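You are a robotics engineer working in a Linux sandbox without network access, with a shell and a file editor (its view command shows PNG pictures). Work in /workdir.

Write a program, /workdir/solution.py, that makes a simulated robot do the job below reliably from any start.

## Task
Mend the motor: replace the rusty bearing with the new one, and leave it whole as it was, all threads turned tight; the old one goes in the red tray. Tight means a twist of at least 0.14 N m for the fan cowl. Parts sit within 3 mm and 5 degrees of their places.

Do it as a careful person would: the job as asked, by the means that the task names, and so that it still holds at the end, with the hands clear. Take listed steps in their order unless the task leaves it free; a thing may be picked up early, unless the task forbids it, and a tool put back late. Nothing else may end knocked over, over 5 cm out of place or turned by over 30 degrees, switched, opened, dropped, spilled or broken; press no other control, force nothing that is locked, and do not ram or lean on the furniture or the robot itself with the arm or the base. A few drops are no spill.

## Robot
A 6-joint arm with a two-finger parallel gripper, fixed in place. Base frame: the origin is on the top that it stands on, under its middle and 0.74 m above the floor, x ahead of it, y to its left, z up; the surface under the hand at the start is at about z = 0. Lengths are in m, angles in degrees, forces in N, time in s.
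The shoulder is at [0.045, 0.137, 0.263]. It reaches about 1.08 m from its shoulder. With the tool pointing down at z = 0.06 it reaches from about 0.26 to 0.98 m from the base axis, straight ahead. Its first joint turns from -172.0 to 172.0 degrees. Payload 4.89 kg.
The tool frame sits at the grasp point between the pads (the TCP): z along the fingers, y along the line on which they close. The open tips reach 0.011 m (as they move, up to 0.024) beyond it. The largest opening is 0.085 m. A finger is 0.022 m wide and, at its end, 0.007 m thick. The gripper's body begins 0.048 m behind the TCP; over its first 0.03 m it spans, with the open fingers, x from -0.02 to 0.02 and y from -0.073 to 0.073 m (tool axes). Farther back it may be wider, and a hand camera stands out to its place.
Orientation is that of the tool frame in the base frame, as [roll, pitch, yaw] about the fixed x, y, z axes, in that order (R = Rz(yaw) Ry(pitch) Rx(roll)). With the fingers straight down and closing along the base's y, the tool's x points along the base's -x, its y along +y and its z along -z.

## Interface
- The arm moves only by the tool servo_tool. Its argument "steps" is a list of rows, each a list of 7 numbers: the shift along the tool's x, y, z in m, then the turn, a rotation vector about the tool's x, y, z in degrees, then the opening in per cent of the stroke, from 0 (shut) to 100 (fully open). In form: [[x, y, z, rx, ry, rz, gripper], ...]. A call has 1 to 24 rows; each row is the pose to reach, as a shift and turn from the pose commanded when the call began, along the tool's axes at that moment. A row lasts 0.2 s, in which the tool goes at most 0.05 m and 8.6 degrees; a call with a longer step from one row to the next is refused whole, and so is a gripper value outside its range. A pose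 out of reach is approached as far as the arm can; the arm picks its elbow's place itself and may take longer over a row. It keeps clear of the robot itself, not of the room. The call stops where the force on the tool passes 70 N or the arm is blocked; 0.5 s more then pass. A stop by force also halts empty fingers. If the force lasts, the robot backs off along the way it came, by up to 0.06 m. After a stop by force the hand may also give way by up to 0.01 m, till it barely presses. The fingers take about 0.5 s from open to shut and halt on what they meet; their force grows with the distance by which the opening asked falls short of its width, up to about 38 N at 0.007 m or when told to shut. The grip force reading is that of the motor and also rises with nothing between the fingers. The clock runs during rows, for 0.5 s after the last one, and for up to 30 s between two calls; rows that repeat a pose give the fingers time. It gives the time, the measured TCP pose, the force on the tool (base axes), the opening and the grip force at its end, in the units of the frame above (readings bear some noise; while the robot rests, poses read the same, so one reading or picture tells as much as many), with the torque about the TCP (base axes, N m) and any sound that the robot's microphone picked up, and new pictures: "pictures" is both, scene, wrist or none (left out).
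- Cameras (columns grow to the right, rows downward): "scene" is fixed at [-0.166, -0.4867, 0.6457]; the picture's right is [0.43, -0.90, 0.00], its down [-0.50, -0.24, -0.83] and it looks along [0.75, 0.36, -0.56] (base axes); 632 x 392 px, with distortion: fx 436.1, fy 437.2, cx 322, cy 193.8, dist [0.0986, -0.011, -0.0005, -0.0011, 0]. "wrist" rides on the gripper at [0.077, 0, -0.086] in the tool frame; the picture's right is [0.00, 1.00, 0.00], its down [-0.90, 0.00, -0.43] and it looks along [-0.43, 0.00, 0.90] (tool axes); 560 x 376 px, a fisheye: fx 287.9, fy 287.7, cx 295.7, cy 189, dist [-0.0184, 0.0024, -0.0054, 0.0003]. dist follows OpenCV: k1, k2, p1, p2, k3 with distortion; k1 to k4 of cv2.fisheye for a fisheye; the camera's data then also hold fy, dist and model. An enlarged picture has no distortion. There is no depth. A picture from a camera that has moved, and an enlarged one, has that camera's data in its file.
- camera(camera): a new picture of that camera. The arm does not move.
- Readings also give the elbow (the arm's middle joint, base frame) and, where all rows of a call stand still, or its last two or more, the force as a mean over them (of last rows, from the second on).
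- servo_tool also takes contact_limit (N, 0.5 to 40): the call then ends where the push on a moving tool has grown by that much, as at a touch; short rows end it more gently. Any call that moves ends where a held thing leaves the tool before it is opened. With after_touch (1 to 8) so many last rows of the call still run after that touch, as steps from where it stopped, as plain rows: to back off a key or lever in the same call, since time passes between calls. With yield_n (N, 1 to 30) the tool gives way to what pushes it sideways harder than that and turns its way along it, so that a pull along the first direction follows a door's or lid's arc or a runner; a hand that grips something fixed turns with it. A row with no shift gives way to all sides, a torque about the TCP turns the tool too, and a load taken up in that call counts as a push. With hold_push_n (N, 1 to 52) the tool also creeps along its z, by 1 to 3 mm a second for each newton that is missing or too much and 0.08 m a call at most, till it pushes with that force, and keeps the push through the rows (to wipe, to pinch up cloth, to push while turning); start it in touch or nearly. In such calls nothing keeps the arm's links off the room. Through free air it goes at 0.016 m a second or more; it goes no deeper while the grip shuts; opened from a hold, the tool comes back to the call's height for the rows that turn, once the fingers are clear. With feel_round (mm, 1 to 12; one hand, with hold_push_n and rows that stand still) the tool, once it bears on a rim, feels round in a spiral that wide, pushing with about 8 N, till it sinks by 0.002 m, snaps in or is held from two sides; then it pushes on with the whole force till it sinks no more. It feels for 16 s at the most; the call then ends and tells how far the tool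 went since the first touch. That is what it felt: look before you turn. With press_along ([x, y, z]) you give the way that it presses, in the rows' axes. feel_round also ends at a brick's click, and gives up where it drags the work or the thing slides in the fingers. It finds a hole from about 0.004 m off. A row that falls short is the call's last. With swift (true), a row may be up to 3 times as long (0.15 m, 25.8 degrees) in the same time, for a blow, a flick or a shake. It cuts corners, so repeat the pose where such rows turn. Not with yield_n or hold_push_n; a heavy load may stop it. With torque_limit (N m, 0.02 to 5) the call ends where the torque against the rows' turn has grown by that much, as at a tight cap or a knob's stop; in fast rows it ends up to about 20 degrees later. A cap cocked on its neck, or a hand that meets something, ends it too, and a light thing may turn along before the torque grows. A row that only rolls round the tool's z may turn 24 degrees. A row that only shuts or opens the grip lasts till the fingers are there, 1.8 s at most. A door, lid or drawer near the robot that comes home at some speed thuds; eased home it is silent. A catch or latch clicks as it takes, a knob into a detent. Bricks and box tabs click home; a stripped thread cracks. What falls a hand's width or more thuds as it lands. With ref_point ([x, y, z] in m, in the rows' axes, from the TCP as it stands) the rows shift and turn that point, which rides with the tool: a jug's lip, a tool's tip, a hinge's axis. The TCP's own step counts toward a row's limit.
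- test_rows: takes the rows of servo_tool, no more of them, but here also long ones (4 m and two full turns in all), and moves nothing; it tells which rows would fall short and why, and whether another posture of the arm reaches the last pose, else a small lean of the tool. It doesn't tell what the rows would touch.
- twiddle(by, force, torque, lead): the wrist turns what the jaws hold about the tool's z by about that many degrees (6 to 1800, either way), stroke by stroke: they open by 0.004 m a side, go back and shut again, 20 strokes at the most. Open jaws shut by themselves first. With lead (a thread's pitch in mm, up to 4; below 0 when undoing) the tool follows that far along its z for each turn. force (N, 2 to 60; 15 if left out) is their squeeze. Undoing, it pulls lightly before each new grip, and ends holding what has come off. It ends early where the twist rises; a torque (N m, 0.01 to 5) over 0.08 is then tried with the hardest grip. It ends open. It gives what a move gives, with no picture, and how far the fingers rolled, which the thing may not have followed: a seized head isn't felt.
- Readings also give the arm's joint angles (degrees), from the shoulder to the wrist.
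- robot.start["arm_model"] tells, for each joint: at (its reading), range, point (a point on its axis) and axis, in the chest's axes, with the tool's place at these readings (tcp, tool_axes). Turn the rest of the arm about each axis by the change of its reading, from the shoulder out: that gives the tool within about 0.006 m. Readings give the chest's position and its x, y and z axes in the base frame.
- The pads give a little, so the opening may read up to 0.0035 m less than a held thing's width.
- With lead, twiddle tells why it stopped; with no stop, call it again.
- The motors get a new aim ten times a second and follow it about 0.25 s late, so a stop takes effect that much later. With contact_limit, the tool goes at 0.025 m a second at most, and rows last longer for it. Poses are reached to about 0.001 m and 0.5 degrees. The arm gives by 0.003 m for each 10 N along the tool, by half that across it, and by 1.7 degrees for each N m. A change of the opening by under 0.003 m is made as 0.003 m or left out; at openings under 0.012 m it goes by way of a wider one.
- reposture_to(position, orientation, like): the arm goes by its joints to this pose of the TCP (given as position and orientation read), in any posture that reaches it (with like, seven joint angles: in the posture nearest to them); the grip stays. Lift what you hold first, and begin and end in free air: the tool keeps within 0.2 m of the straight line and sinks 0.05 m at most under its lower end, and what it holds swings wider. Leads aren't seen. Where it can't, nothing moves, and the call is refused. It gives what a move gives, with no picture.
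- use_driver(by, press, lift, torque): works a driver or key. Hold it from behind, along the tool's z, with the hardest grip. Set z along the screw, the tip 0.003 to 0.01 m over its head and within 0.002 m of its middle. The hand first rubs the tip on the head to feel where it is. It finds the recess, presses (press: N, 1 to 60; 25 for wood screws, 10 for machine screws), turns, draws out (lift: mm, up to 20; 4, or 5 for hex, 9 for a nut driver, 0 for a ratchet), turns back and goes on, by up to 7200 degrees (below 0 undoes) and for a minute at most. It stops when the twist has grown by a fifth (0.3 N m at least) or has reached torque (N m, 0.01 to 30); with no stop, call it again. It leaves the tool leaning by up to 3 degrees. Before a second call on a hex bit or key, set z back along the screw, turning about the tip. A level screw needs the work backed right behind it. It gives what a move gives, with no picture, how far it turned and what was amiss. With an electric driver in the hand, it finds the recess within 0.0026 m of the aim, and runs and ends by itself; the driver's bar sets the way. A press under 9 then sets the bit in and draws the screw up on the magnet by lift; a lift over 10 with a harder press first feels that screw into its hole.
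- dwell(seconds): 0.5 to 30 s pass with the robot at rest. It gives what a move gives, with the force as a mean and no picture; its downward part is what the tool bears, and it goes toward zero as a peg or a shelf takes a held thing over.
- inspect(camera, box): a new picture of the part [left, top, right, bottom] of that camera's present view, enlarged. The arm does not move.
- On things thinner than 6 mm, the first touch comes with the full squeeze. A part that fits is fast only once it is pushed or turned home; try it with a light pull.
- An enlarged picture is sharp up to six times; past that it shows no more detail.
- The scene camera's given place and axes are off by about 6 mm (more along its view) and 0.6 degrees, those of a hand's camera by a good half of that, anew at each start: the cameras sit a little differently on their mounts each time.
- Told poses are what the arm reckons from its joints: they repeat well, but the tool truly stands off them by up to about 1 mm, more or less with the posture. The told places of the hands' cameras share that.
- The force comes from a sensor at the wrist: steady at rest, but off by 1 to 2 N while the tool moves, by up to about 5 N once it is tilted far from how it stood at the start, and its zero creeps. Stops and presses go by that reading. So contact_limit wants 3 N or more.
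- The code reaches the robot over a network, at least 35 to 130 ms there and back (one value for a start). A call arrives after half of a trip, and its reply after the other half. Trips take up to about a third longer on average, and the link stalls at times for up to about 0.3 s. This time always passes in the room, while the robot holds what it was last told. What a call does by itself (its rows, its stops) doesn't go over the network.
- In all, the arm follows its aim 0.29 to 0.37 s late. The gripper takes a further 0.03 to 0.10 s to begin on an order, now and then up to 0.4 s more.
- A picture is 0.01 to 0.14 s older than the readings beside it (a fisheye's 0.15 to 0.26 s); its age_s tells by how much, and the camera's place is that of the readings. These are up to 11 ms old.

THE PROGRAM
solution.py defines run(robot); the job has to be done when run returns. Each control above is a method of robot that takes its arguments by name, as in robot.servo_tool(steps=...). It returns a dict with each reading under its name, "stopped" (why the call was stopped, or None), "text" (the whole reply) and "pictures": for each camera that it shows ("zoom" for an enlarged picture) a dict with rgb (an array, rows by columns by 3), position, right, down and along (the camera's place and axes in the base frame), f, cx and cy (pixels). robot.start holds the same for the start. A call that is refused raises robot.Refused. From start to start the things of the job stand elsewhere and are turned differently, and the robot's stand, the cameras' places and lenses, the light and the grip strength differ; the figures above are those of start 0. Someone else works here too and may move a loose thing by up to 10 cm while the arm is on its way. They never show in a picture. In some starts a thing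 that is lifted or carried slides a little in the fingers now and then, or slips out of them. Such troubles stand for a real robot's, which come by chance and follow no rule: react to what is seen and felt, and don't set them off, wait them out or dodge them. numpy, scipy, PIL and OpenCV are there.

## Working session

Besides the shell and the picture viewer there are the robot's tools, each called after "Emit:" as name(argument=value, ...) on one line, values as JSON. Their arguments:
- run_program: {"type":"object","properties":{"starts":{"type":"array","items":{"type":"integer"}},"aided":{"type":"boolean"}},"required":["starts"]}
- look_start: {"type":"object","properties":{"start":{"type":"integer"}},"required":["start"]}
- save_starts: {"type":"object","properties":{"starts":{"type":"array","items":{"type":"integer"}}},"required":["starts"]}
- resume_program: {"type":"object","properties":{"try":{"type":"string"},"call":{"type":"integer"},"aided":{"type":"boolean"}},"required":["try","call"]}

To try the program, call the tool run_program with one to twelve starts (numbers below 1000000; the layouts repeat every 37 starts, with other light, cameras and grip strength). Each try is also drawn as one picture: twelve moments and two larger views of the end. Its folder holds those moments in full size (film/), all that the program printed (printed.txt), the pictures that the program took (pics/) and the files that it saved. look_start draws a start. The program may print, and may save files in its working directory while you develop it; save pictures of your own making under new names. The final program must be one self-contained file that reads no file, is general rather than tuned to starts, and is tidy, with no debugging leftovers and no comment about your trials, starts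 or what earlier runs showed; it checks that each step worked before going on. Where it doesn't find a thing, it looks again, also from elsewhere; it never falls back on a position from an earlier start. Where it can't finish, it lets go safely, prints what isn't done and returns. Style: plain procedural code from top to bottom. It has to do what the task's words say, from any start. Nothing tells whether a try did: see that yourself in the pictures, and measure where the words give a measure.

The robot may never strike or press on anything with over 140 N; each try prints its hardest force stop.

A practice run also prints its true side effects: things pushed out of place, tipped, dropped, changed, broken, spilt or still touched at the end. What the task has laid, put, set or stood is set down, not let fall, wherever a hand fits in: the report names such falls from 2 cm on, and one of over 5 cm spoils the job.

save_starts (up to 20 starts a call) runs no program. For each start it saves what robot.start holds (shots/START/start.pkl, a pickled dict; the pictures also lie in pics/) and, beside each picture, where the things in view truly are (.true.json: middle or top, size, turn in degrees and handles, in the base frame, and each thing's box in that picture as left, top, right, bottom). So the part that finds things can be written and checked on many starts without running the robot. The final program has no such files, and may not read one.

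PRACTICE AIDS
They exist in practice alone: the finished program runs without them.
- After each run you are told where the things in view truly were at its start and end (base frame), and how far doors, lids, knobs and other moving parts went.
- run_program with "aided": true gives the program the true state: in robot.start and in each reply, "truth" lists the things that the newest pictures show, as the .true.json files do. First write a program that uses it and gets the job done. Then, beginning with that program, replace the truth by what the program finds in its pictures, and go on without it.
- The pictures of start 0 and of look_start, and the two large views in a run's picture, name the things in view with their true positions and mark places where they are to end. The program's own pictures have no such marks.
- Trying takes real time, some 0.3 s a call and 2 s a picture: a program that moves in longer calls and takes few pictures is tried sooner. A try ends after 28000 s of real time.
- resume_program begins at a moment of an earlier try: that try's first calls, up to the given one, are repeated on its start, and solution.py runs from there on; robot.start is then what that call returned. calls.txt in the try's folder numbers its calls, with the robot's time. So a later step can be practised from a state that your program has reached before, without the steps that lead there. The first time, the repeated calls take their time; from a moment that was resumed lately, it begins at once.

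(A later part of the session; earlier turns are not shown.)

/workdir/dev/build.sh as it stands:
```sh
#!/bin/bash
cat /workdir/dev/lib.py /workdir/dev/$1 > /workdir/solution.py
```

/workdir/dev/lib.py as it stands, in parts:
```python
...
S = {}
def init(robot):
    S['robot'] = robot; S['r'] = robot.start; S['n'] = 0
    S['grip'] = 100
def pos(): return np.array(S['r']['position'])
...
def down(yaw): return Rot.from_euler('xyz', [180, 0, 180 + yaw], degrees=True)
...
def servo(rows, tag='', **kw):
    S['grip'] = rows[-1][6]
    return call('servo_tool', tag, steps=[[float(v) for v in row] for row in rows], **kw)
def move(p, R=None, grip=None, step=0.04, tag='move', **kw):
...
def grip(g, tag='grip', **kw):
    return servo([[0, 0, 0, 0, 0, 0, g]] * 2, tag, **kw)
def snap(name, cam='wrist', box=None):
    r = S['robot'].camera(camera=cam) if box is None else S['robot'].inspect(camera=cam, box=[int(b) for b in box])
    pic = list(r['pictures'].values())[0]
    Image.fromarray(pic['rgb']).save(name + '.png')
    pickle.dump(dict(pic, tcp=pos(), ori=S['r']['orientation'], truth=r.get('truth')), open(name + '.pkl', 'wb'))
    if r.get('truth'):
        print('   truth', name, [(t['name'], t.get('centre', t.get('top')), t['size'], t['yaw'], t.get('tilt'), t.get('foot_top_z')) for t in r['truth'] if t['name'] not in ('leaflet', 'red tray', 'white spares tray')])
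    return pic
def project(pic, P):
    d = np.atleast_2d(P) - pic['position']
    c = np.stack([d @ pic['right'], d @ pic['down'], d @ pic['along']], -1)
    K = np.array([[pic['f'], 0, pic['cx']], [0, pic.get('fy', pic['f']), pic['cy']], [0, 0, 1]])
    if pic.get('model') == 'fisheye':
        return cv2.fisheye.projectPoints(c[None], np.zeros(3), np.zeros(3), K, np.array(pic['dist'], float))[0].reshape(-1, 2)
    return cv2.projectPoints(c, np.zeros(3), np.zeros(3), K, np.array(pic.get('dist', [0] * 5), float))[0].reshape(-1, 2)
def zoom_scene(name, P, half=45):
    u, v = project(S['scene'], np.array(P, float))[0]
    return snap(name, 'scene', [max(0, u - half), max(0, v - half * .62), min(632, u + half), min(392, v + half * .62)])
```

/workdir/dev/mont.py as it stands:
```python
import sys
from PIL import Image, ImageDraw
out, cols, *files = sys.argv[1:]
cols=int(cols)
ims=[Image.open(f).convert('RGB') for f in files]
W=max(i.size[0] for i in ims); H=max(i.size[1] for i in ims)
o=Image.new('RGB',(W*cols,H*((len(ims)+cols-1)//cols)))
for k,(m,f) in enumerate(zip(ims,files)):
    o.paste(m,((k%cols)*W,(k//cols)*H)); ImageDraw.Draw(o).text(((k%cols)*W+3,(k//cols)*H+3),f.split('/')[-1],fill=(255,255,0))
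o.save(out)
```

View /workdir/pics/m.png

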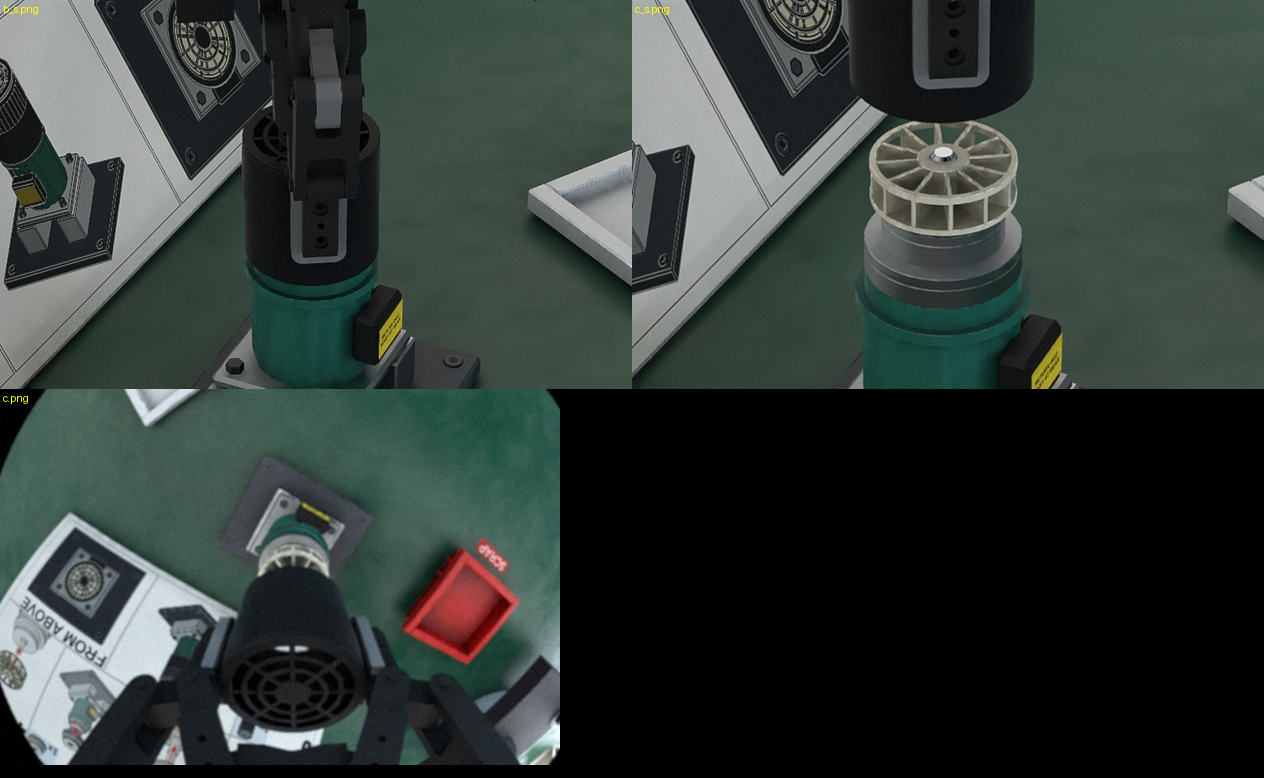

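```bash
cd /workdir/dev; cat >> lib.py <<'EOF'
def zoom_wrist(name, P, half=50):
    pic = S['robot'].camera(camera='wrist')['pictures']['wrist']
    u, v = project(pic, np.array(P, float))[0]
    return snap(name, 'wrist', [max(0, u - half), max(0, v - half), min(560, u + half), min(376, v + half)])
EOF
cat > e3.py <<'EOF'
def run(robot):
    init(robot)
    S['scene'] = robot.camera(camera='scene')['pictures']['scene']
    m = np.array([0.55, -0.165]); S['grip'] = 0
    c = m + [-0.12, -0.2]
    move([*m, 0.23], down(0))
    move([*c, 0.23], down(0))
    move([*c, 0.05], down(0))
    move([*c, 0.03], down(0), contact_limit=4, step=0.003)
    grip(100)
    move([*c, 0.11], down(0))
    zoom_wrist('cowl_t', [*c, 0.056], 70)
    move([*c, 0.23], down(0))
    move([*m, 0.23], down(0))
    move([*m, 0.17], down(0))
    zoom_wrist('fan_m', [*m, 0.136], 60)
    zoom_scene('fan_s', [*m, 0.12], 25)
    move([*m, 0.141], down(0), grip=75)
    grip(0)
    snap('fan_g')
    zoom_scene('fan_gs', [*m, 0.12], 35)
    for i in range(8):
        servo([[0, 0, -0.001, 0, 0, 0, 0], [0, 0, -0.002, 0, 0, 0, 0], [0, 0, -0.002, 0, 0, 0, 0], [0, 0, -0.002, 0, 0, 0, 0]], 'pull')
    zoom_scene('fan_ps', [*m, 0.12], 35)
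    move(pos() + [0, 0, 0.03], contact_limit=30)
    zoom_scene('fan_ps2', [*m, 0.14], 35)
EOF
./build.sh e3.py
```

```text
(no output)
```

Emit:
resume_program(try="004_start0", call=16, aided=true)

```text
start 0: the program ran to its end; ended at 123 s after 30 calls; force stops 0; side effects: rm fan is still touched; picture: runs/005_start0/film.png
truly, at the start (base frame, m): new bearing middle [0.768, -0.273, 0.009], turned -32.0 degrees; motor fan middle [0.55, -0.165, 0.129], turned 0.0 degrees; fan cowl middle [0.55, -0.165, 0.116], turned 0.0 degrees; red tray top [0.31, -0.19, 0.004], turned 0.0 degrees; leaflet middle [0.619, 0.054, 0.133], turned -2.0 degrees
truly, at the end (base frame, m): new bearing middle [0.768, -0.273, 0.009], turned -32.0 degrees; rear end shield middle [0.55, -0.165, 0.108], turned 0.0 degrees; motor fan middle [0.55, -0.164, 0.175], turned -1.0 degrees; fan cowl middle [0.43, -0.365, 0.028], turned 0.0 degrees; red tray top [0.31, -0.19, 0.004], turned 0.0 degrees; leaflet middle [0.619, 0.054, 0.133], turned -2.0 degrees; red tray middle [0.31, -0.19, 0.015], turned 0.0 degrees; white spares tray middle [0.768, -0.273, 0.007], turned -32.0 degrees
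one ['mean force: [0.64, -0.54, -8.79]', "joints allow a turn about the tool's z of: [200.0, -140.0]"]
[pull] t=113.6 p=[0.5499, -0.1652, 0.1415] o=[179.9, 0.1, 179.9] F=[0.5, -0.6, -15.5] M=[-0.05, -0.07, 0.06] w=0.0461 gf=37.7 j6=-33.6 stop=None ['mean force: [0.81, -0.74, -15.13]', "joints allow a turn about the tool's z of: [200.0, -140.0]"]
[pull] t=115.0 p=[0.5499, -0.1652, 0.1415] o=[179.9, 0.1, 179.9] F=[0.7, -0.8, -22.1] M=[-0.05, -0.09, 0.06] w=0.0461 gf=37.2 j6=-33.7 stop=None ['mean force: [1.07, -0.92, -21.63]', "joints allow a turn about the tool's z of: [200.0, -140.0]"]
[pull] t=116.5 p=[0.5502, -0.1653, 0.1516] o=[-180.0, 0.1, 179.8] F=[-3.9, 2.3, -2.0] M=[0.02, 0.06, 0.01] w=0.0461 gf=37.8 j6=-33.5 stop=None ['mean force: [-3.86, 2.43, -2.07]', "joints allow a turn about the tool's z of: [200.0, -140.0]", 'heard: pop']
[pull] t=118.0 p=[0.5502, -0.1653, 0.1535] o=[-180.0, 0.1, 179.8] F=[-4.1, 2.4, -1.7] M=[0.01, 0.08, 0.01] w=0.0461 gf=37.5 j6=-33.5 stop=None ['mean force: [-4.2, 2.62, -1.72]', "joints allow a turn about the tool's z of: [200.0, -140.0]"]
[pull] t=119.5 p=[0.5501, -0.1654, 0.1551] o=[179.9, 0.0, 179.8] F=[0.0, 0.3, 0.7] M=[-0.03, 0.02, 0.01] w=0.0461 gf=38.2 j6=-33.5 stop=None ['mean force: [-0.08, 0.11, 0.24]', "joints allow a turn about the tool's z of: [200.0, -140.0]"]
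[pull] t=121.0 p=[0.5503, -0.1652, 0.157] o=[179.9, 0.0, 179.8] F=[0.5, 0.1, -0.4] M=[-0.02, 0.06, -0.01] w=0.0461 gf=37.9 j6=-33.5 stop=None ['mean force: [0.36, 0.21, -0.27]', "joints allow a turn about the tool's z of: [200.0, -140.0]"]
   truth fan_ps [('new bearing', [0.768, -0.273, 0.009], [0.03, 0.03, 0.009], -32.0, 0, [0.004, 0.013]), ('rear end shield', [0.55, -0.165, 0.108], [0.05, 0.05, 0.023], 0.0, 0, [0.096, 0.119]), ('motor fan', [0.55, -0.165, 0.145], [0.046, 0.046, 0.014], -1.0, 0, [0.138, 0.152]), ('fan cowl', [0.43, -0.365, 0.028], [0.056, 0.056, 0.056], 0.0, 0, [0.0, 0.056])]
[move] t=123.1 p=[0.5495, -0.1646, 0.1868] o=[179.9, 0.0, 179.8] F=[-0.1, 0.1, -0.3] M=[-0.04, -0.02, 0.0] w=0.0461 gf=38.6 j6=-33.5 stop=None ["joints allow a turn about the tool's z of: [200.0, -140.0]"]
   truth fan_ps2 [('new bearing', [0.768, -0.273, 0.009], [0.03, 0.03, 0.009], -32.0, 0, [0.004, 0.013]), ('rear end shield', [0.55, -0.165, 0.108], [0.05, 0.05, 0.023], 0.0, 0, [0.096, 0.119]), ('motor fan', [0.55, -0.164, 0.175], [0.046, 0.046, 0.014], -1.0, 0, [0.168, 0.182]), ('fan cowl', [0.43, -0.365, 0.028], [0.056, 0.056, 0.056], 0.0, 0, [0.0, 0.056])]
```

```bash
cd /workdir/runs/005_start0; cat > ../../dev/pr.sh <<'EOF'
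#!/bin/bash
grep -v truth $1/printed.txt | sed -e 's/, "joints allow[^"]*"//; s/"joints allow[^"]*"//' | cut -c1-${2:-260}
EOF
chmod +x ../../dev/pr.sh; ../../dev/pr.sh . | head -16; tail -3 calls.txt; python3 ../../dev/mont.py ../../pics/m.png 3 cowl_t.png fan_m.png fan_s.png fan_g.png fan_gs.png fan_ps2.png
```

```text
[move] t=92.8 p=[0.5499, -0.1657, 0.2302] o=[179.7, 0.1, -179.9] F=[0.1, 0.2, -0.7] M=[-0.03, 0.02, 0.0] w=0.0562 gf=37.2 j6=-33.9 stop=None []
[move] t=94.7 p=[0.4294, -0.365, 0.2309] o=[-179.8, 0.0, 179.7] F=[0.1, 0.3, -0.4] M=[-0.04, 0.02, 0.02] w=0.0562 gf=37.8 j6=-59.3 stop=None []
[move] t=96.4 p=[0.4305, -0.3651, 0.0502] o=[-179.9, -0.2, -179.7] F=[0.2, 0.2, 0.4] M=[-0.02, 0.02, 0.01] w=0.0562 gf=37.3 j6=-59.7 stop=None []
[move] t=98.3 p=[0.4306, -0.3651, 0.0368] o=[-180.0, 0.0, -179.7] F=[0.2, -0.3, 0.8] M=[0.0, -0.02, -0.01] w=0.0562 gf=37.4 j6=-59.8 stop=stopped in row 7: the force on the tool changed by as much as was asked; the commanded pose now lies on the row's line, as
[grip] t=99.6 p=[0.4306, -0.3651, 0.0368] o=[-180.0, 0.0, 179.8] F=[-0.3, -0.1, 0.7] M=[0.01, -0.06, 0.01] w=0.085 gf=0.0 j6=-59.3 stop=None ['mean force: [-0.17, 0.04, 0.52]']
[move] t=100.7 p=[0.4288, -0.3642, 0.1097] o=[-179.9, 0.1, -179.7] F=[0.2, 0.1, -0.4] M=[-0.01, 0.01, 0.0] w=0.085 gf=0.0 j6=-60.0 stop=None []
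[move] t=102.5 p=[0.4303, -0.3655, 0.2305] o=[179.8, 0.0, 179.8] F=[-0.2, -0.1, 0.0] M=[0.0, -0.03, 0.0] w=0.085 gf=0.0 j6=-59.4 stop=None []
[move] t=104.4 p=[0.5499, -0.165, 0.2293] o=[179.9, -0.1, 179.8] F=[0.2, -0.3, 0.2] M=[0.05, 0.0, 0.01] w=0.085 gf=0.0 j6=-33.5 stop=None []
[move] t=105.5 p=[0.5501, -0.1655, 0.1704] o=[-179.7, 0.2, -179.7] F=[0.1, 0.3, 0.2] M=[-0.05, 0.02, 0.01] w=0.085 gf=0.1 j6=-33.9 stop=None []
[move] t=106.8 p=[0.5497, -0.1646, 0.1409] o=[179.8, 0.0, 179.8] F=[0.0, -0.2, 0.3] M=[0.03, 0.01, 0.02] w=0.0641 gf=0.0 j6=-33.5 stop=None []
[grip] t=108.8 p=[0.5498, -0.1652, 0.1415] o=[179.9, 0.0, 179.8] F=[-0.3, 0.1, 0.6] M=[-0.03, -0.03, 0.01] w=0.0461 gf=37.7 j6=-33.6 stop=None ['mean force: [-0.08, -0.35, 0.64]']
[pull] t=110.6 p=[0.5498, -0.1652, 0.1415] o=[179.9, 0.1, 179.9] F=[0.2, -0.3, -2.6] M=[-0.01, -0.05, 0.06] w=0.0461 gf=37.1 j6=-33.6 stop=None ['mean force: [0.28, -0.24, -2.52]']
[pull] t=112.1 p=[0.5499, -0.1652, 0.1415] o=[179.9, 0.1, 179.9] F=[0.4, -0.3, -9.1] M=[-0.02, -0.06, 0.05] w=0.0461 gf=37.8 j6=-33.7 stop=None ['mean force: [0.64, -0.54, -8.79]']
[pull] t=113.6 p=[0.5499, -0.1652, 0.1415] o=[179.9, 0.1, 179.9] F=[0.5, -0.6, -15.5] M=[-0.05, -0.07, 0.06] w=0.0461 gf=37.7 j6=-33.6 stop=None ['mean force: [0.81, -0.74, -15.13]']
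[pull] t=115.0 p=[0.5499, -0.1652, 0.1415] o=[179.9, 0.1, 179.9] F=[0.7, -0.8, -22.1] M=[-0.05, -0.09, 0.06] w=0.0461 gf=37.2 j6=-33.7 stop=None ['mean force: [1.07, -0.92, -21.63]']
[pull] t=116.5 p=[0.5502, -0.1653, 0.1516] o=[-180.0, 0.1, 179.8] F=[-3.9, 2.3, -2.0] M=[0.02, 0.06, 0.01] w=0.0461 gf=37.8 j6=-33.5 stop=None ['mean force: [-3.86, 2.43, -2.07]', 'heard: pop']
44 121.0 s inspect
45 123.1 s servo_tool
46 123.1 s inspect
```

View /workdir/pics/m.png

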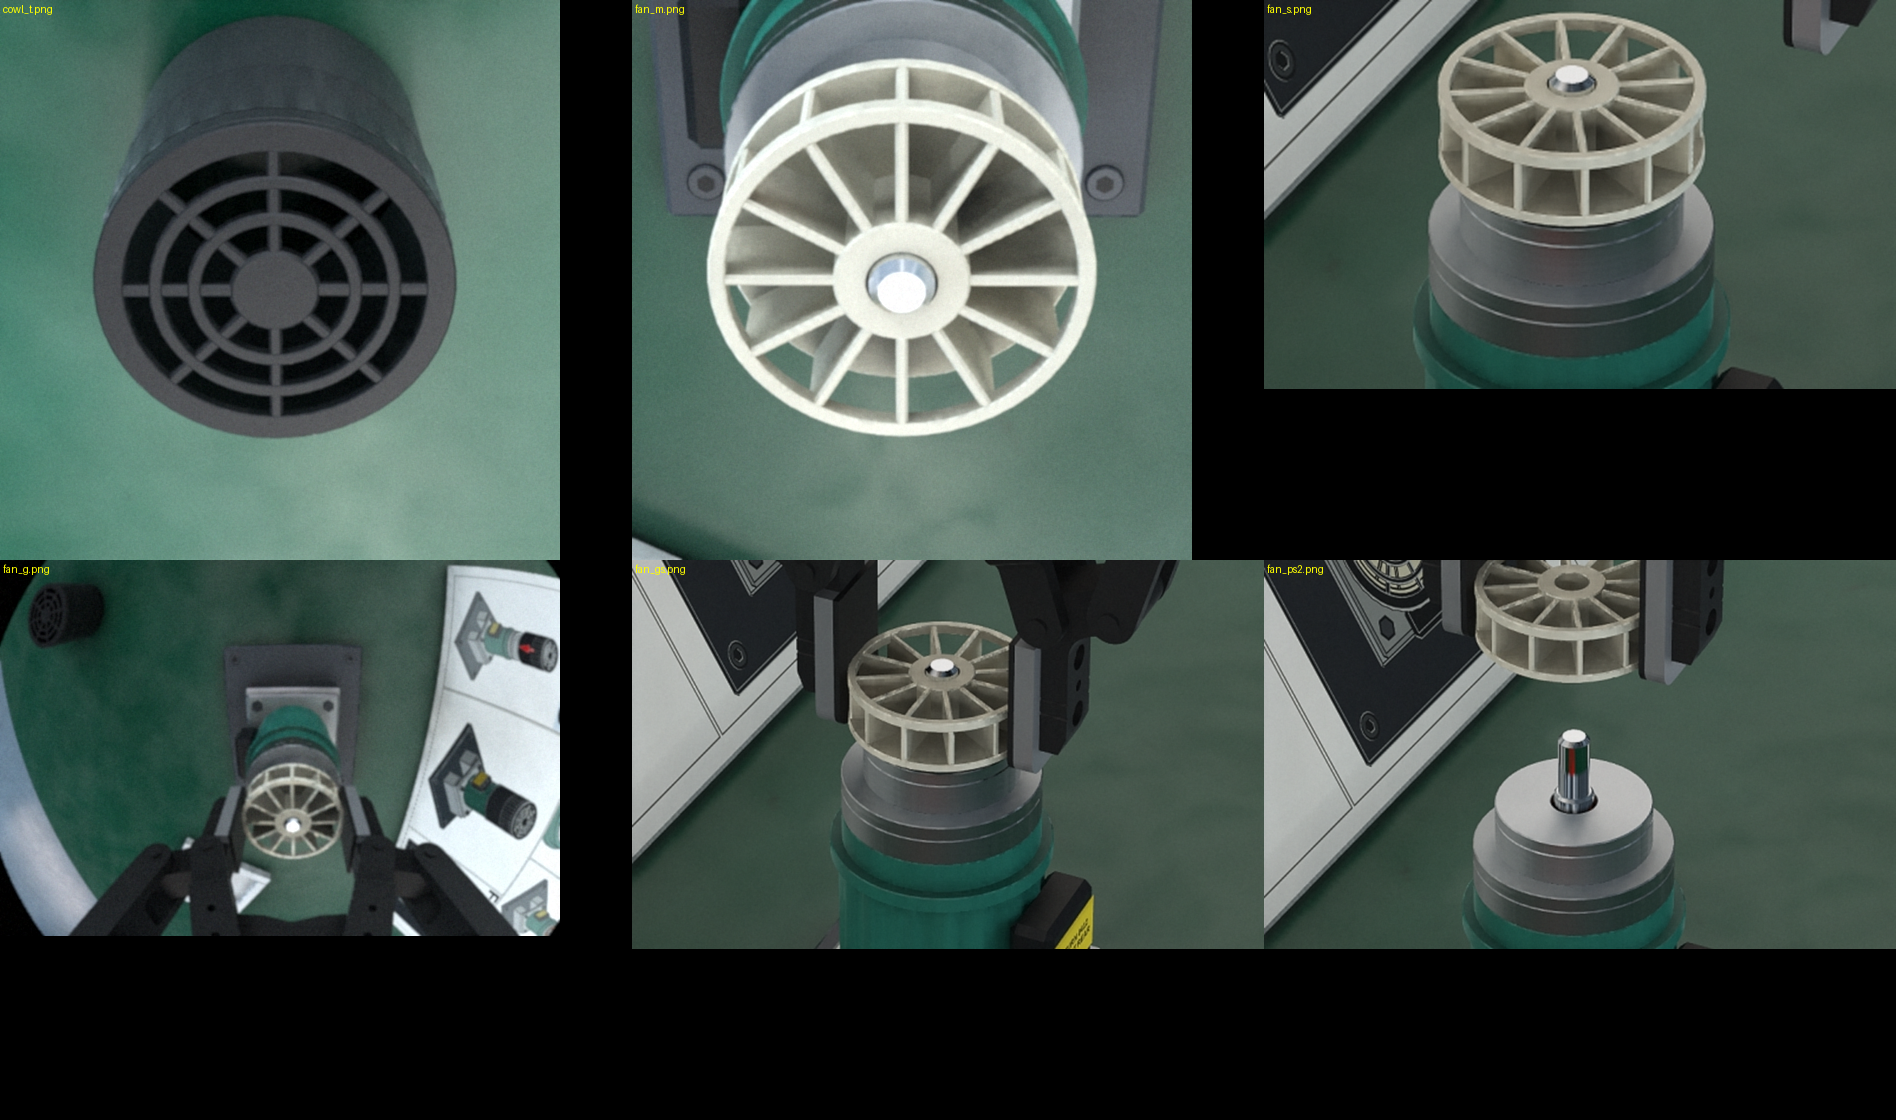

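```bash
cd /workdir/dev; grep "stopped in row" ../runs/005_start0/printed.txt | cut -c130-; cat >> lib.py <<'EOF'
def pull(n, d=0.002):
    for i in range(n):
        r = servo([[0, 0, -d / 2, 0, 0, 0, 0], [0, 0, -d, 0, 0, 0, 0], [0, 0, -d, 0, 0, 0, 0], [0, 0, -d, 0, 0, 0, 0]], 'pull')
def park(c, z, safe=0.2, g=100):
    move([*pos()[:2], safe], down(0))
    move([*c, safe], down(0))
    move([*c, z + 0.008], down(0))
    move([*c, z - 0.005], down(0), contact_limit=4, step=0.002)
    grip(g)
EOF
cat > e4.py <<'EOF'
def run(robot):
    init(robot)
    S['scene'] = robot.camera(camera='scene')['pictures']['scene']
    m = np.array([0.55, -0.165]); S['grip'] = 0
    c = m + [-0.02, -0.2]
    park(c, 0.0195, g=75)
    move([*c, 0.06], down(0))
    zoom_wrist('fan_t', [*c, 0.014], 60)
    move([*c, 0.2], down(0))
    move([*m, 0.2], down(0))
    move([*m, 0.165], down(0))
    zoom_wrist('sh_m', [*m, 0.119], 60)
    zoom_scene('sh_s', [*m, 0.12], 25)
    move([*m, 0.119], down(0), grip=75)
    grip(0)
    snap('sh_g')
    zoom_scene('sh_gs', [*m, 0.11], 35)
    pull(8)
    zoom_scene('sh_ps', [*m, 0.12], 35)
    move(pos() + [0, 0, 0.04], contact_limit=30)
    zoom_scene('sh_ps2', [*m, 0.13], 35)
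EOF
./build.sh e4.py
```

```text
9.8 stop=stopped in row 7: the force on the tool changed by as much as was asked; the commanded pose now lies on the row's line, as far along as the tool got ["joints allow a turn about the tool's z of: [230.0, -110.0]", "stopped in row 7: the force on the tool changed by as much as was asked; the commanded pose now lies on the row's line, as far along as the tool got"]
```

Emit:
resume_program(try="005_start0", call=45, aided=true)

```text
start 0: the program ran to its end; ended at 154 s after 30 calls; force stops 0; side effects: rm shield is still touched; picture: runs/006_start0/film.png
truly, at the start (base frame, m): new bearing middle [0.768, -0.273, 0.009], turned -32.0 degrees; motor fan middle [0.55, -0.165, 0.129], turned 0.0 degrees; fan cowl middle [0.55, -0.165, 0.116], turned 0.0 degrees; red tray top [0.31, -0.19, 0.004], turned 0.0 degrees; leaflet middle [0.619, 0.054, 0.133], turned -2.0 degrees
truly, at the end (base frame, m): new bearing middle [0.768, -0.273, 0.009], turned -32.0 degrees; rear end shield middle [0.55, -0.165, 0.163], turned 0.0 degrees; motor fan middle [0.53, -0.365, 0.007], turned -1.0 degrees; fan cowl middle [0.43, -0.365, 0.028], turned 0.0 degrees; rusty bearing middle [0.55, -0.165, 0.111], turned 0.0 degrees; red tray top [0.31, -0.19, 0.004], turned 0.0 degrees; leaflet middle [0.619, 0.054, 0.133], turned -2.0 degrees; red tray middle [0.31, -0.19, 0.015], turned 0.0 degrees; white spares tray middle [0.768, -0.273, 0.007], turned -32.0 degrees
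 tool's z of: [200.0, -140.0]"]
[pull] t=144.4 p=[0.5495, -0.1652, 0.1192] o=[180.0, 0.1, 179.9] F=[1.0, -0.8, -18.7] M=[-0.01, -0.05, 0.01] w=0.05 gf=37.7 j6=-33.6 stop=None ['mean force: [1.5, -1.02, -18.23]', "joints allow a turn about the tool's z of: [200.0, -140.0]"]
[pull] t=145.9 p=[0.55, -0.1653, 0.1283] o=[-179.9, 0.2, 179.9] F=[-2.9, 2.3, -2.1] M=[-0.03, 0.03, -0.01] w=0.05 gf=38.0 j6=-33.6 stop=None ['mean force: [-2.81, 2.26, -2.16]', "joints allow a turn about the tool's z of: [200.0, -140.0]", 'heard: pop']
[pull] t=147.4 p=[0.5502, -0.1655, 0.1292] o=[-180.0, 0.1, 179.9] F=[0.3, 0.4, -0.1] M=[-0.05, 0.04, 0.01] w=0.05 gf=37.9 j6=-33.6 stop=None ['mean force: [-0.12, 0.55, -0.58]', "joints allow a turn about the tool's z of: [200.0, -140.0]"]
[pull] t=148.9 p=[0.5501, -0.1654, 0.1309] o=[-180.0, 0.1, 179.9] F=[-0.3, 0.2, -0.4] M=[-0.03, -0.05, 0.01] w=0.05 gf=37.5 j6=-33.6 stop=None ['mean force: [-0.13, 0.19, -0.4]', "joints allow a turn about the tool's z of: [200.0, -140.0]"]
[pull] t=150.4 p=[0.55, -0.1653, 0.1328] o=[-180.0, 0.1, 179.9] F=[-0.2, 0.4, -0.5] M=[-0.07, -0.03, 0.0] w=0.05 gf=37.7 j6=-33.6 stop=None ['mean force: [-0.25, 0.37, -0.53]', "joints allow a turn about the tool's z of: [200.0, -140.0]"]
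[pull] t=151.9 p=[0.55, -0.1652, 0.1347] o=[-180.0, 0.1, 179.9] F=[-0.1, 0.5, -0.7] M=[-0.07, -0.01, -0.01] w=0.05 gf=37.5 j6=-33.6 stop=None ['mean force: [-0.16, 0.36, -0.72]', "joints allow a turn about the tool's z of: [200.0, -140.0]"]
   truth sh_ps [('new bearing', [0.768, -0.273, 0.009], [0.03, 0.03, 0.009], -32.0, 0, [0.004, 0.013]), ('rear end shield', [0.55, -0.165, 0.124], [0.05, 0.05, 0.023], 0.0, 1, [0.112, 0.135]), ('motor fan', [0.53, -0.365, 0.007], [0.046, 0.046, 0.014], -1.0, 0, [0.0, 0.014]), ('fan cowl', [0.43, -0.365, 0.028], [0.056, 0.056, 0.056], 0.0, 0, [0.0, 0.056])]
[move] t=154.3 p=[0.5496, -0.1649, 0.1747] o=[-180.0, 0.1, 179.9] F=[0.5, 0.4, -0.9] M=[-0.06, 0.06, -0.02] w=0.05 gf=37.5 j6=-33.6 stop=None ["joints allow a turn about the tool's z of: [200.0, -140.0]"]
   truth sh_ps2 [('new bearing', [0.768, -0.273, 0.009], [0.03, 0.03, 0.009], -32.0, 0, [0.004, 0.013]), ('rear end shield', [0.55, -0.165, 0.163], [0.05, 0.05, 0.023], 0.0, 1, [0.152, 0.175]), ('motor fan', [0.53, -0.365, 0.007], [0.046, 0.046, 0.014], -1.0, 0, [0.0, 0.014]), ('fan cowl', [0.43, -0.365, 0.028], [0.056, 0.056, 0.056], 0.0, 0, [0.0, 0.056]), ('rusty bearing', [0.55, -0.165, 0.111], [0.03, 0.03, 0.009], 0.0, 0, [0.106, 0.115])]
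```

```bash
cd /workdir/runs/006_start0; ../../dev/pr.sh . 200| head -16; tail -3 calls.txt; python3 ../../dev/mont.py ../../pics/m.png 3 fan_t.png sh_m.png sh_s.png sh_g.png sh_gs.png sh_ps2.png
```

```text
[move] t=124.4 p=[0.5497, -0.1648, 0.2001] o=[179.7, -0.3, 179.7] F=[-0.1, 0.2, -0.6] M=[-0.04, -0.03, -0.01] w=0.0461 gf=37.4 j6=-33.4 stop=None []
[move] t=126.3 p=[0.5305, -0.3649, 0.1997] o=[179.9, 0.4, -179.7] F=[0.1, 0.3, 0.0] M=[-0.05, 0.01, 0.0] w=0.0461 gf=38.0 j6=-51.3 stop=None []
[move] t=128.0 p=[0.5303, -0.3655, 0.0275] o=[-179.8, 0.0, 179.8] F=[0.0, 0.3, 0.2] M=[-0.05, 0.0, 0.02] w=0.0461 gf=37.5 j6=-50.6 stop=None []
[move] t=129.7 p=[0.5303, -0.3651, 0.0222] o=[-179.8, 0.0, 179.8] F=[0.1, 0.1, 0.8] M=[-0.03, 0.01, 0.0] w=0.0461 gf=37.5 j6=-50.6 stop=stopped in row 6: the force on the tool changed by as much as wa
[grip] t=131.0 p=[0.5303, -0.3652, 0.0221] o=[-179.8, 0.0, 179.8] F=[0.4, 0.2, 0.1] M=[-0.01, 0.05, -0.01] w=0.0637 gf=0.0 j6=-50.6 stop=None ['mean force: [0.23, 0.13, 0.26]']
[move] t=131.9 p=[0.5299, -0.365, 0.06] o=[179.7, -0.2, -179.7] F=[0.3, 0.0, -0.1] M=[0.01, 0.04, -0.01] w=0.0637 gf=0.2 j6=-51.2 stop=None []
[move] t=133.6 p=[0.5299, -0.365, 0.2007] o=[-179.9, 0.1, 179.9] F=[0.1, 0.1, -0.5] M=[-0.02, 0.01, -0.01] w=0.0637 gf=0.1 j6=-50.8 stop=None []
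[move] t=135.5 p=[0.5503, -0.1647, 0.1997] o=[-179.8, 0.1, 179.9] F=[0.1, -0.3, -0.2] M=[0.05, -0.02, -0.01] w=0.0637 gf=0.1 j6=-33.5 stop=None []
[move] t=136.4 p=[0.5495, -0.1652, 0.165] o=[179.6, -0.1, 179.9] F=[0.0, 0.2, 0.5] M=[-0.04, 0.0, 0.0] w=0.0637 gf=0.0 j6=-33.7 stop=None []
[move] t=138.0 p=[0.5495, -0.1652, 0.1189] o=[180.0, 0.0, 179.9] F=[0.1, -0.2, 0.4] M=[0.03, -0.01, 0.0] w=0.0637 gf=0.0 j6=-33.6 stop=None []
[grip] t=139.5 p=[0.5495, -0.1652, 0.1191] o=[180.0, 0.1, 179.9] F=[-0.1, 0.1, 0.1] M=[-0.02, -0.03, 0.01] w=0.05 gf=38.0 j6=-33.6 stop=None ['mean force: [0.08, -0.01, 0.47]']
[pull] t=141.4 p=[0.5495, -0.1652, 0.1191] o=[180.0, 0.1, 179.9] F=[0.6, -0.3, -5.7] M=[-0.04, -0.03, 0.01] w=0.05 gf=37.7 j6=-33.6 stop=None ['mean force: [0.94, -0.61, -5.5]']
[pull] t=142.9 p=[0.5495, -0.1652, 0.1192] o=[180.0, 0.1, 179.9] F=[0.9, -0.5, -12.5] M=[-0.03, -0.03, 0.0] w=0.05 gf=37.9 j6=-33.6 stop=None ['mean force: [1.22, -0.79, -11.84]']
[pull] t=144.4 p=[0.5495, -0.1652, 0.1192] o=[180.0, 0.1, 179.9] F=[1.0, -0.8, -18.7] M=[-0.01, -0.05, 0.01] w=0.05 gf=37.7 j6=-33.6 stop=None ['mean force: [1.5, -1.02, -18.23]']
[pull] t=145.9 p=[0.55, -0.1653, 0.1283] o=[-179.9, 0.2, 179.9] F=[-2.9, 2.3, -2.1] M=[-0.03, 0.03, -0.01] w=0.05 gf=38.0 j6=-33.6 stop=None ['mean force: [-2.81, 2.26, -2.16]', 'heard: pop']
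[pull] t=147.4 p=[0.5502, -0.1655, 0.1292] o=[-180.0, 0.1, 179.9] F=[0.3, 0.4, -0.1] M=[-0.05, 0.04, 0.01] w=0.05 gf=37.9 j6=-33.6 stop=None ['mean force: [-0.12, 0.55, -0.58]']
73 151.9 s inspect
74 154.3 s servo_tool
75 154.4 s inspect
```

View /workdir/pics/m.png

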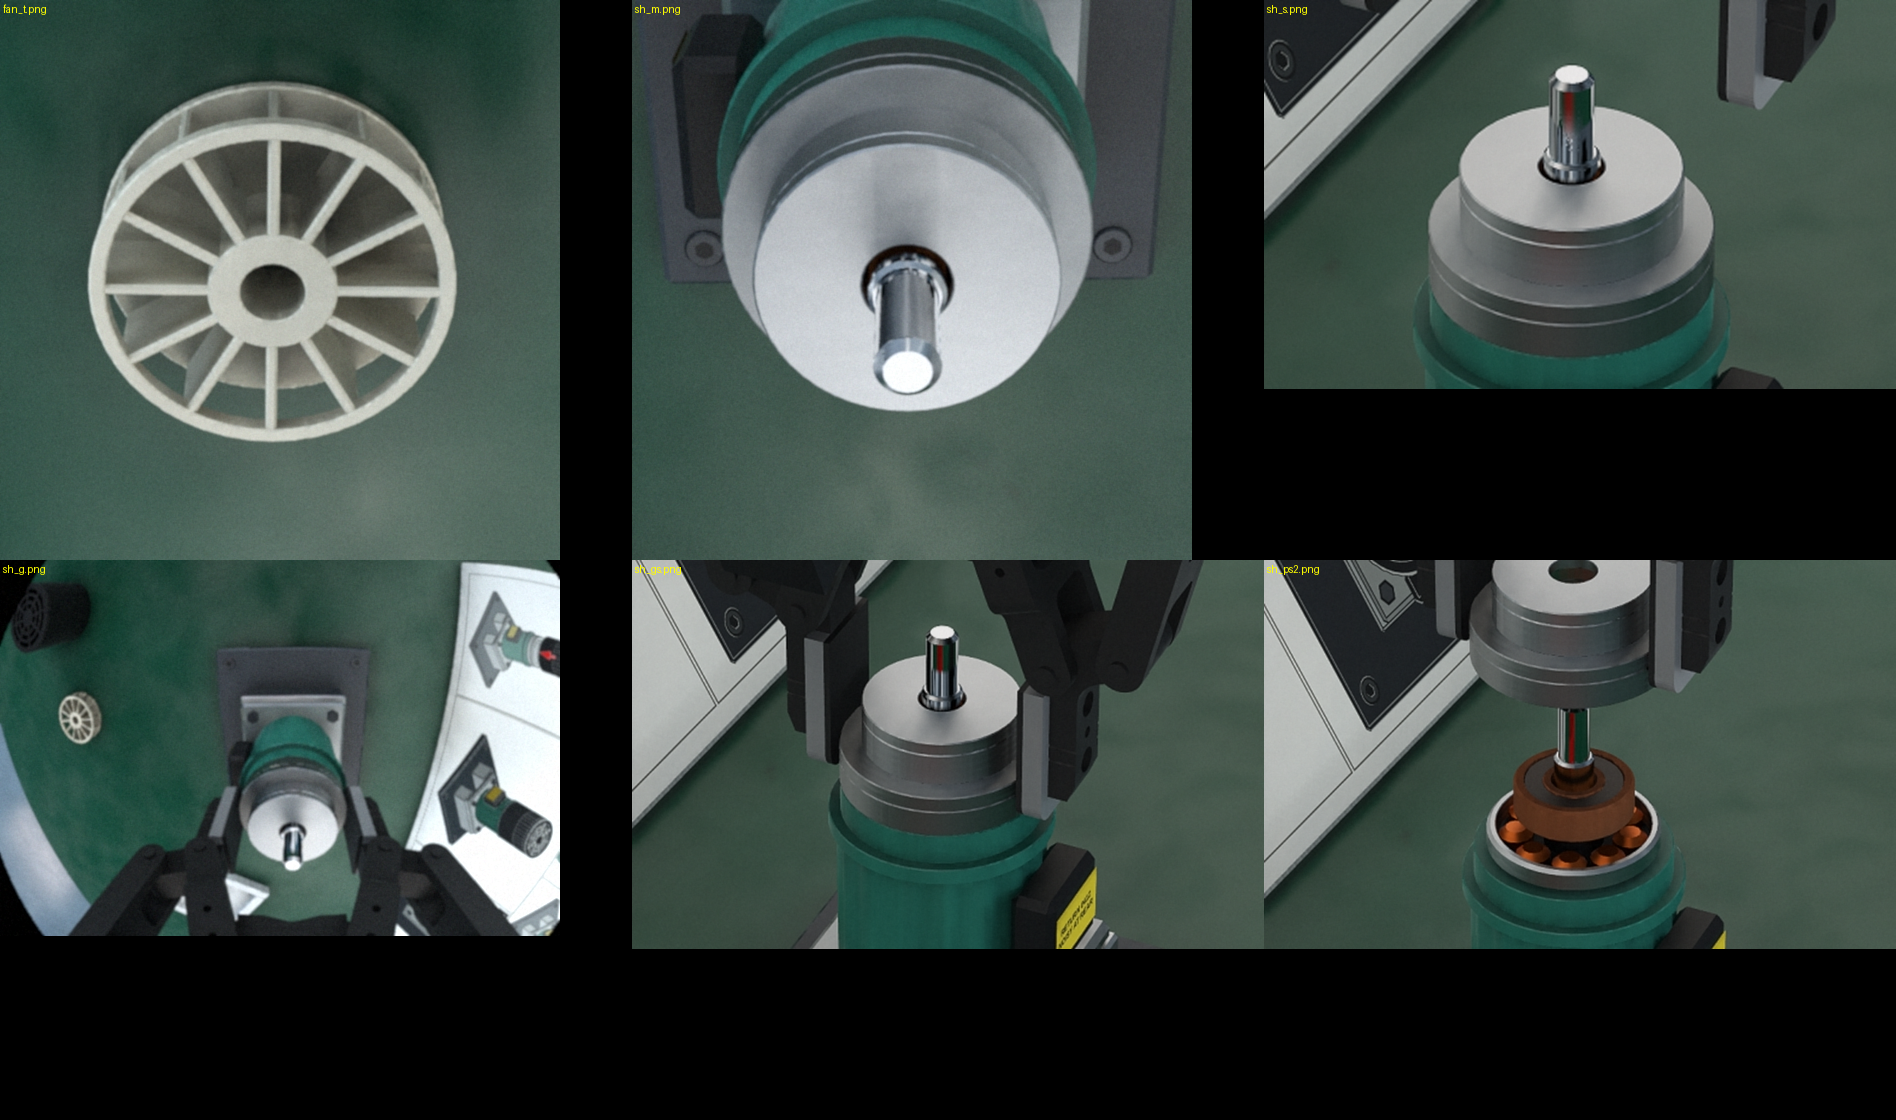

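```bash
cd /workdir/dev; cat > e5.py <<'EOF'
def run(robot):
    init(robot)
    S['scene'] = robot.camera(camera='scene')['pictures']['scene']
    m = np.array([0.55, -0.165]); S['grip'] = 0
    c = m + [0.08, -0.22]
    park(c, 0.023, g=75)
    move([*c, 0.07], down(0))
    zoom_wrist('sh_t', [*c, 0.023], 60)
    move([*c, 0.2], down(0))
    move([*m, 0.2], down(0))
    move([*m, 0.165], down(0))
    zoom_wrist('rb_m', [*m, 0.115], 60)
    zoom_scene('rb_s', [*m, 0.12], 25)
    move([*m, 0.130], down(0), grip=55)
    grip(0)
    snap('rb_g')
    zoom_scene('rb_gs', [*m, 0.11], 35)
    pull(9)
    move(pos() + [0, 0, 0.04], contact_limit=30)
    zoom_scene('rb_ps2', [*m, 0.12], 30)
    c = np.array([0.31, -0.19])
    park(c, 0.028, g=50)
    move([*c, 0.07], down(0))
    snap('rb_t')
    move([*c, 0.2], down(0))
    move([*m, 0.2], down(0))
    move([*m, 0.165], down(0))
    zoom_wrist('bare_m', [*m, 0.115], 60)
    c = np.array([0.768, -0.273])
    move([*m, 0.2], down(0))
    move([*c, 0.2], down(0))
    move([*c, 0.06], down(0))
    zoom_wrist('nb_t', [*c, 0.013], 50)
    move([*c, 0.029], down(0), contact_limit=4)
    grip(0)
    move([*c, 0.2], down(0))
    zoom_wrist('nb_h', [*c, 0.18], 50)
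    move([*m, 0.2], down(0))
    move([*m, 0.168], down(0))
    zoom_scene('nb_s', [*m, 0.14], 30)
EOF
./build.sh e5.py
```

```text
(no output)
```

Emit:
resume_program(try="006_start0", call=74, aided=true)

```text
start 0: the program ran to its end; ended at 214 s after 55 calls; force stops 0; side effects: rm bearing is still touched; picture: runs/007_start0/film.png
truly, at the start (base frame, m): new bearing middle [0.768, -0.273, 0.009], turned -32.0 degrees; motor fan middle [0.55, -0.165, 0.129], turned 0.0 degrees; fan cowl middle [0.55, -0.165, 0.116], turned 0.0 degrees; red tray top [0.31, -0.19, 0.004], turned 0.0 degrees; leaflet middle [0.619, 0.054, 0.133], turned -2.0 degrees
truly, at the end (base frame, m): new bearing middle [0.55, -0.165, 0.147], turned -32.0 degrees; rear end shield middle [0.631, -0.385, 0.012], turned -3.0 degrees; motor fan middle [0.53, -0.365, 0.007], turned -6.0 degrees; fan cowl middle [0.43, -0.365, 0.028], turned 0.0 degrees; rusty bearing middle [0.31, -0.191, 0.009], turned 0.0 degrees; red tray top [0.31, -0.19, 0.004], turned 0.0 degrees; leaflet middle [0.619, 0.054, 0.133], turned -2.0 degrees; red tray middle [0.31, -0.19, 0.015], turned 0.0 degrees; white spares tray middle [0.768, -0.273, 0.007], turned -32.0 degrees
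03, 0.0] w=0.0428 gf=0.1 j6=-31.4 stop=None ["joints allow a turn about the tool's z of: [200.0, -140.0]"]
   truth nb_t [('new bearing', [0.768, -0.273, 0.009], [0.03, 0.03, 0.009], -32.0, 0, [0.004, 0.013]), ('rear end shield', [0.631, -0.385, 0.012], [0.05, 0.05, 0.023], -3.0, 0, [0.0, 0.023]), ('motor fan', [0.53, -0.365, 0.007], [0.046, 0.046, 0.014], -6.0, 0, [0.0, 0.014]), ('fan cowl', [0.43, -0.365, 0.028], [0.056, 0.056, 0.056], 0.0, 0, [0.0, 0.056]), ('rusty bearing', [0.31, -0.191, 0.009], [0.03, 0.03, 0.009], 0.0, 0, [0.004, 0.013])]
[move] t=207.7 p=[0.7685, -0.2728, 0.0295] o=[179.9, 0.1, 179.8] F=[0.0, 0.2, 0.3] M=[-0.02, 0.0, 0.01] w=0.0428 gf=0.1 j6=-31.1 stop=None ["joints allow a turn about the tool's z of: [200.0, -140.0]"]
[grip] t=209.2 p=[0.7684, -0.2728, 0.0296] o=[179.9, 0.1, 179.8] F=[0.1, 0.1, 0.6] M=[-0.01, 0.0, 0.0] w=0.0299 gf=37.1 j6=-31.1 stop=None ['mean force: [-0.04, 0.16, 0.55]', "joints allow a turn about the tool's z of: [200.0, -140.0]"]
[move] t=210.8 p=[0.7677, -0.2732, 0.1995] o=[179.8, 0.1, 179.8] F=[-0.1, 0.4, -0.4] M=[-0.05, 0.0, -0.02] w=0.0299 gf=37.8 j6=-31.1 stop=None ["joints allow a turn about the tool's z of: [200.0, -140.0]"]
   truth nb_h [('new bearing', [0.767, -0.273, 0.179], [0.03, 0.03, 0.009], -32.0, 0, [0.174, 0.183]), ('rear end shield', [0.631, -0.385, 0.012], [0.05, 0.05, 0.023], -3.0, 0, [0.0, 0.023]), ('motor fan', [0.53, -0.365, 0.007], [0.046, 0.046, 0.014], -6.0, 0, [0.0, 0.014]), ('fan cowl', [0.43, -0.365, 0.028], [0.056, 0.056, 0.056], 0.0, 0, [0.0, 0.056]), ('rusty bearing', [0.31, -0.191, 0.009], [0.03, 0.03, 0.009], 0.0, 0, [0.004, 0.013])]
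[move] t=213.2 p=[0.5493, -0.1664, 0.2002] o=[-179.9, -0.1, -179.7] F=[0.1, 0.2, -0.3] M=[-0.02, 0.0, -0.01] w=0.0299 gf=38.4 j6=-34.1 stop=None ["joints allow a turn about the tool's z of: [210.0, -140.0]"]
[move] t=214.1 p=[0.5508, -0.1648, 0.1685] o=[-179.9, -0.1, 179.8] F=[0.1, 0.4, 0.3] M=[-0.05, -0.01, 0.0] w=0.0299 gf=37.8 j6=-33.3 stop=None ["joints allow a turn about the tool's z of: [200.0, -140.0]"]
   truth nb_s [('new bearing', [0.55, -0.165, 0.147], [0.03, 0.03, 0.009], -32.0, 0, [0.143, 0.152]), ('rear end shield', [0.631, -0.385, 0.012], [0.05, 0.05, 0.023], -3.0, 0, [0.0, 0.023]), ('motor fan', [0.53, -0.365, 0.007], [0.046, 0.046, 0.014], -6.0, 0, [0.0, 0.014]), ('fan cowl', [0.43, -0.365, 0.028], [0.056, 0.056, 0.056], 0.0, 0, [0.0, 0.056]), ('rusty bearing', [0.31, -0.191, 0.009], [0.03, 0.03, 0.009], 0.0, 0, [0.004, 0.013])]
```

```bash
cd /workdir/runs/007_start0; ../../dev/pr.sh . 240| grep -v '^\[move.*None' | head -20; tail -3 calls.txt; python3 ../../dev/mont.py ../../pics/m.png 4 sh_t.png rb_m.png rb_g.png rb_ps2.png bare_m.png nb_t.png nb_h.png nb_s.png
```

```text
[move] t=160.6 p=[0.631, -0.3847, 0.0247] o=[180.0, 0.1, -179.8] F=[0.0, 0.0, 0.8] M=[-0.08, 0.0, -0.01] w=0.05 gf=38.0 j6=-45.4 stop=stopped in row 7: the force on the tool changed by as much as was asked; the commanded pose now lies on th
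[grip] t=161.9 p=[0.631, -0.3847, 0.0246] o=[180.0, 0.1, 179.7] F=[0.3, 0.3, 0.2] M=[-0.04, 0.05, 0.01] w=0.0641 gf=0.0 j6=-44.9 stop=None ['mean force: [0.15, 0.23, 0.37]']
[grip] t=170.8 p=[0.5496, -0.1652, 0.13] o=[-179.8, -0.1, 179.7] F=[-0.1, 0.7, 0.3] M=[-0.06, -0.01, 0.02] w=0.0299 gf=38.1 j6=-33.2 stop=None ['mean force: [-0.04, 0.65, 0.49]']
[pull] t=172.6 p=[0.5496, -0.1652, 0.13] o=[-179.8, -0.1, 179.7] F=[0.5, 0.0, -6.0] M=[-0.04, -0.01, 0.0] w=0.0299 gf=37.9 j6=-33.2 stop=None ['mean force: [0.8, -0.1, -5.43]']
[pull] t=174.1 p=[0.5496, -0.1652, 0.13] o=[-179.8, -0.1, 179.7] F=[0.8, -0.2, -12.1] M=[-0.04, -0.03, 0.01] w=0.0299 gf=38.1 j6=-33.2 stop=None ['mean force: [1.09, -0.35, -11.82]']
[pull] t=175.6 p=[0.5493, -0.1653, 0.1306] o=[-179.8, -0.2, 179.7] F=[0.2, 0.5, -16.1] M=[-0.06, 0.0, 0.01] w=0.0299 gf=38.4 j6=-33.2 stop=None ['mean force: [0.49, 0.07, -16.01]']
[pull] t=177.1 p=[0.5496, -0.1649, 0.1328] o=[-179.8, -0.2, 179.7] F=[0.2, 0.2, -16.1] M=[-0.04, 0.01, -0.02] w=0.0299 gf=37.5 j6=-33.2 stop=None ['mean force: [0.05, 0.28, -16.21]']
[pull] t=178.6 p=[0.5493, -0.165, 0.1347] o=[-179.8, -0.2, 179.7] F=[0.1, 0.0, -16.5] M=[-0.03, 0.02, 0.0] w=0.0299 gf=38.0 j6=-33.2 stop=None ['mean force: [0.09, -0.02, -16.35]']
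[pull] t=180.1 p=[0.5495, -0.1651, 0.1366] o=[-179.8, -0.2, 179.7] F=[0.2, 0.0, -16.8] M=[-0.04, -0.03, -0.01] w=0.0299 gf=37.7 j6=-33.2 stop=None ['mean force: [0.41, -0.09, -16.65]']
[pull] t=181.6 p=[0.5493, -0.165, 0.1387] o=[-179.8, -0.1, 179.7] F=[0.5, -0.2, -16.7] M=[-0.03, -0.03, -0.01] w=0.0299 gf=38.3 j6=-33.2 stop=None ['mean force: [0.66, -0.16, -16.96]']
[pull] t=183.0 p=[0.5496, -0.165, 0.1419] o=[-179.7, -0.1, 179.7] F=[0.3, -0.1, -13.3] M=[-0.01, 0.0, 0.0] w=0.0299 gf=38.0 j6=-33.2 stop=None ['mean force: [0.13, -0.07, -14.09]']
[pull] t=184.5 p=[0.5501, -0.1656, 0.1478] o=[-179.7, -0.1, 179.7] F=[0.1, 0.4, -0.2] M=[-0.06, 0.01, 0.0] w=0.0299 gf=38.0 j6=-33.2 stop=None ['mean force: [-0.15, 0.39, -1.2]']
[move] t=193.6 p=[0.3099, -0.1912, 0.0278] o=[-179.9, -0.2, -179.9] F=[0.2, -0.1, 0.1] M=[-0.02, 0.0, 0.0] w=0.0299 gf=38.0 j6=-62.5 stop=stopped in row 7: the force on the tool changed by as much as was asked; the commanded pose now lies o
[grip] t=195.1 p=[0.3098, -0.191, 0.0276] o=[-179.5, -0.1, -179.9] F=[-0.1, 0.2, -0.1] M=[-0.05, -0.02, 0.0] w=0.0428 gf=0.1 j6=-62.5 stop=None ['mean force: [-0.06, 0.54, 0.32]']
[grip] t=209.2 p=[0.7684, -0.2728, 0.0296] o=[179.9, 0.1, 179.8] F=[0.1, 0.1, 0.6] M=[-0.01, 0.0, 0.0] w=0.0299 gf=37.1 j6=-31.1 stop=None ['mean force: [-0.04, 0.16, 0.55]']
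127 213.2 s servo_tool
128 214.1 s servo_tool
129 214.2 s inspect
```

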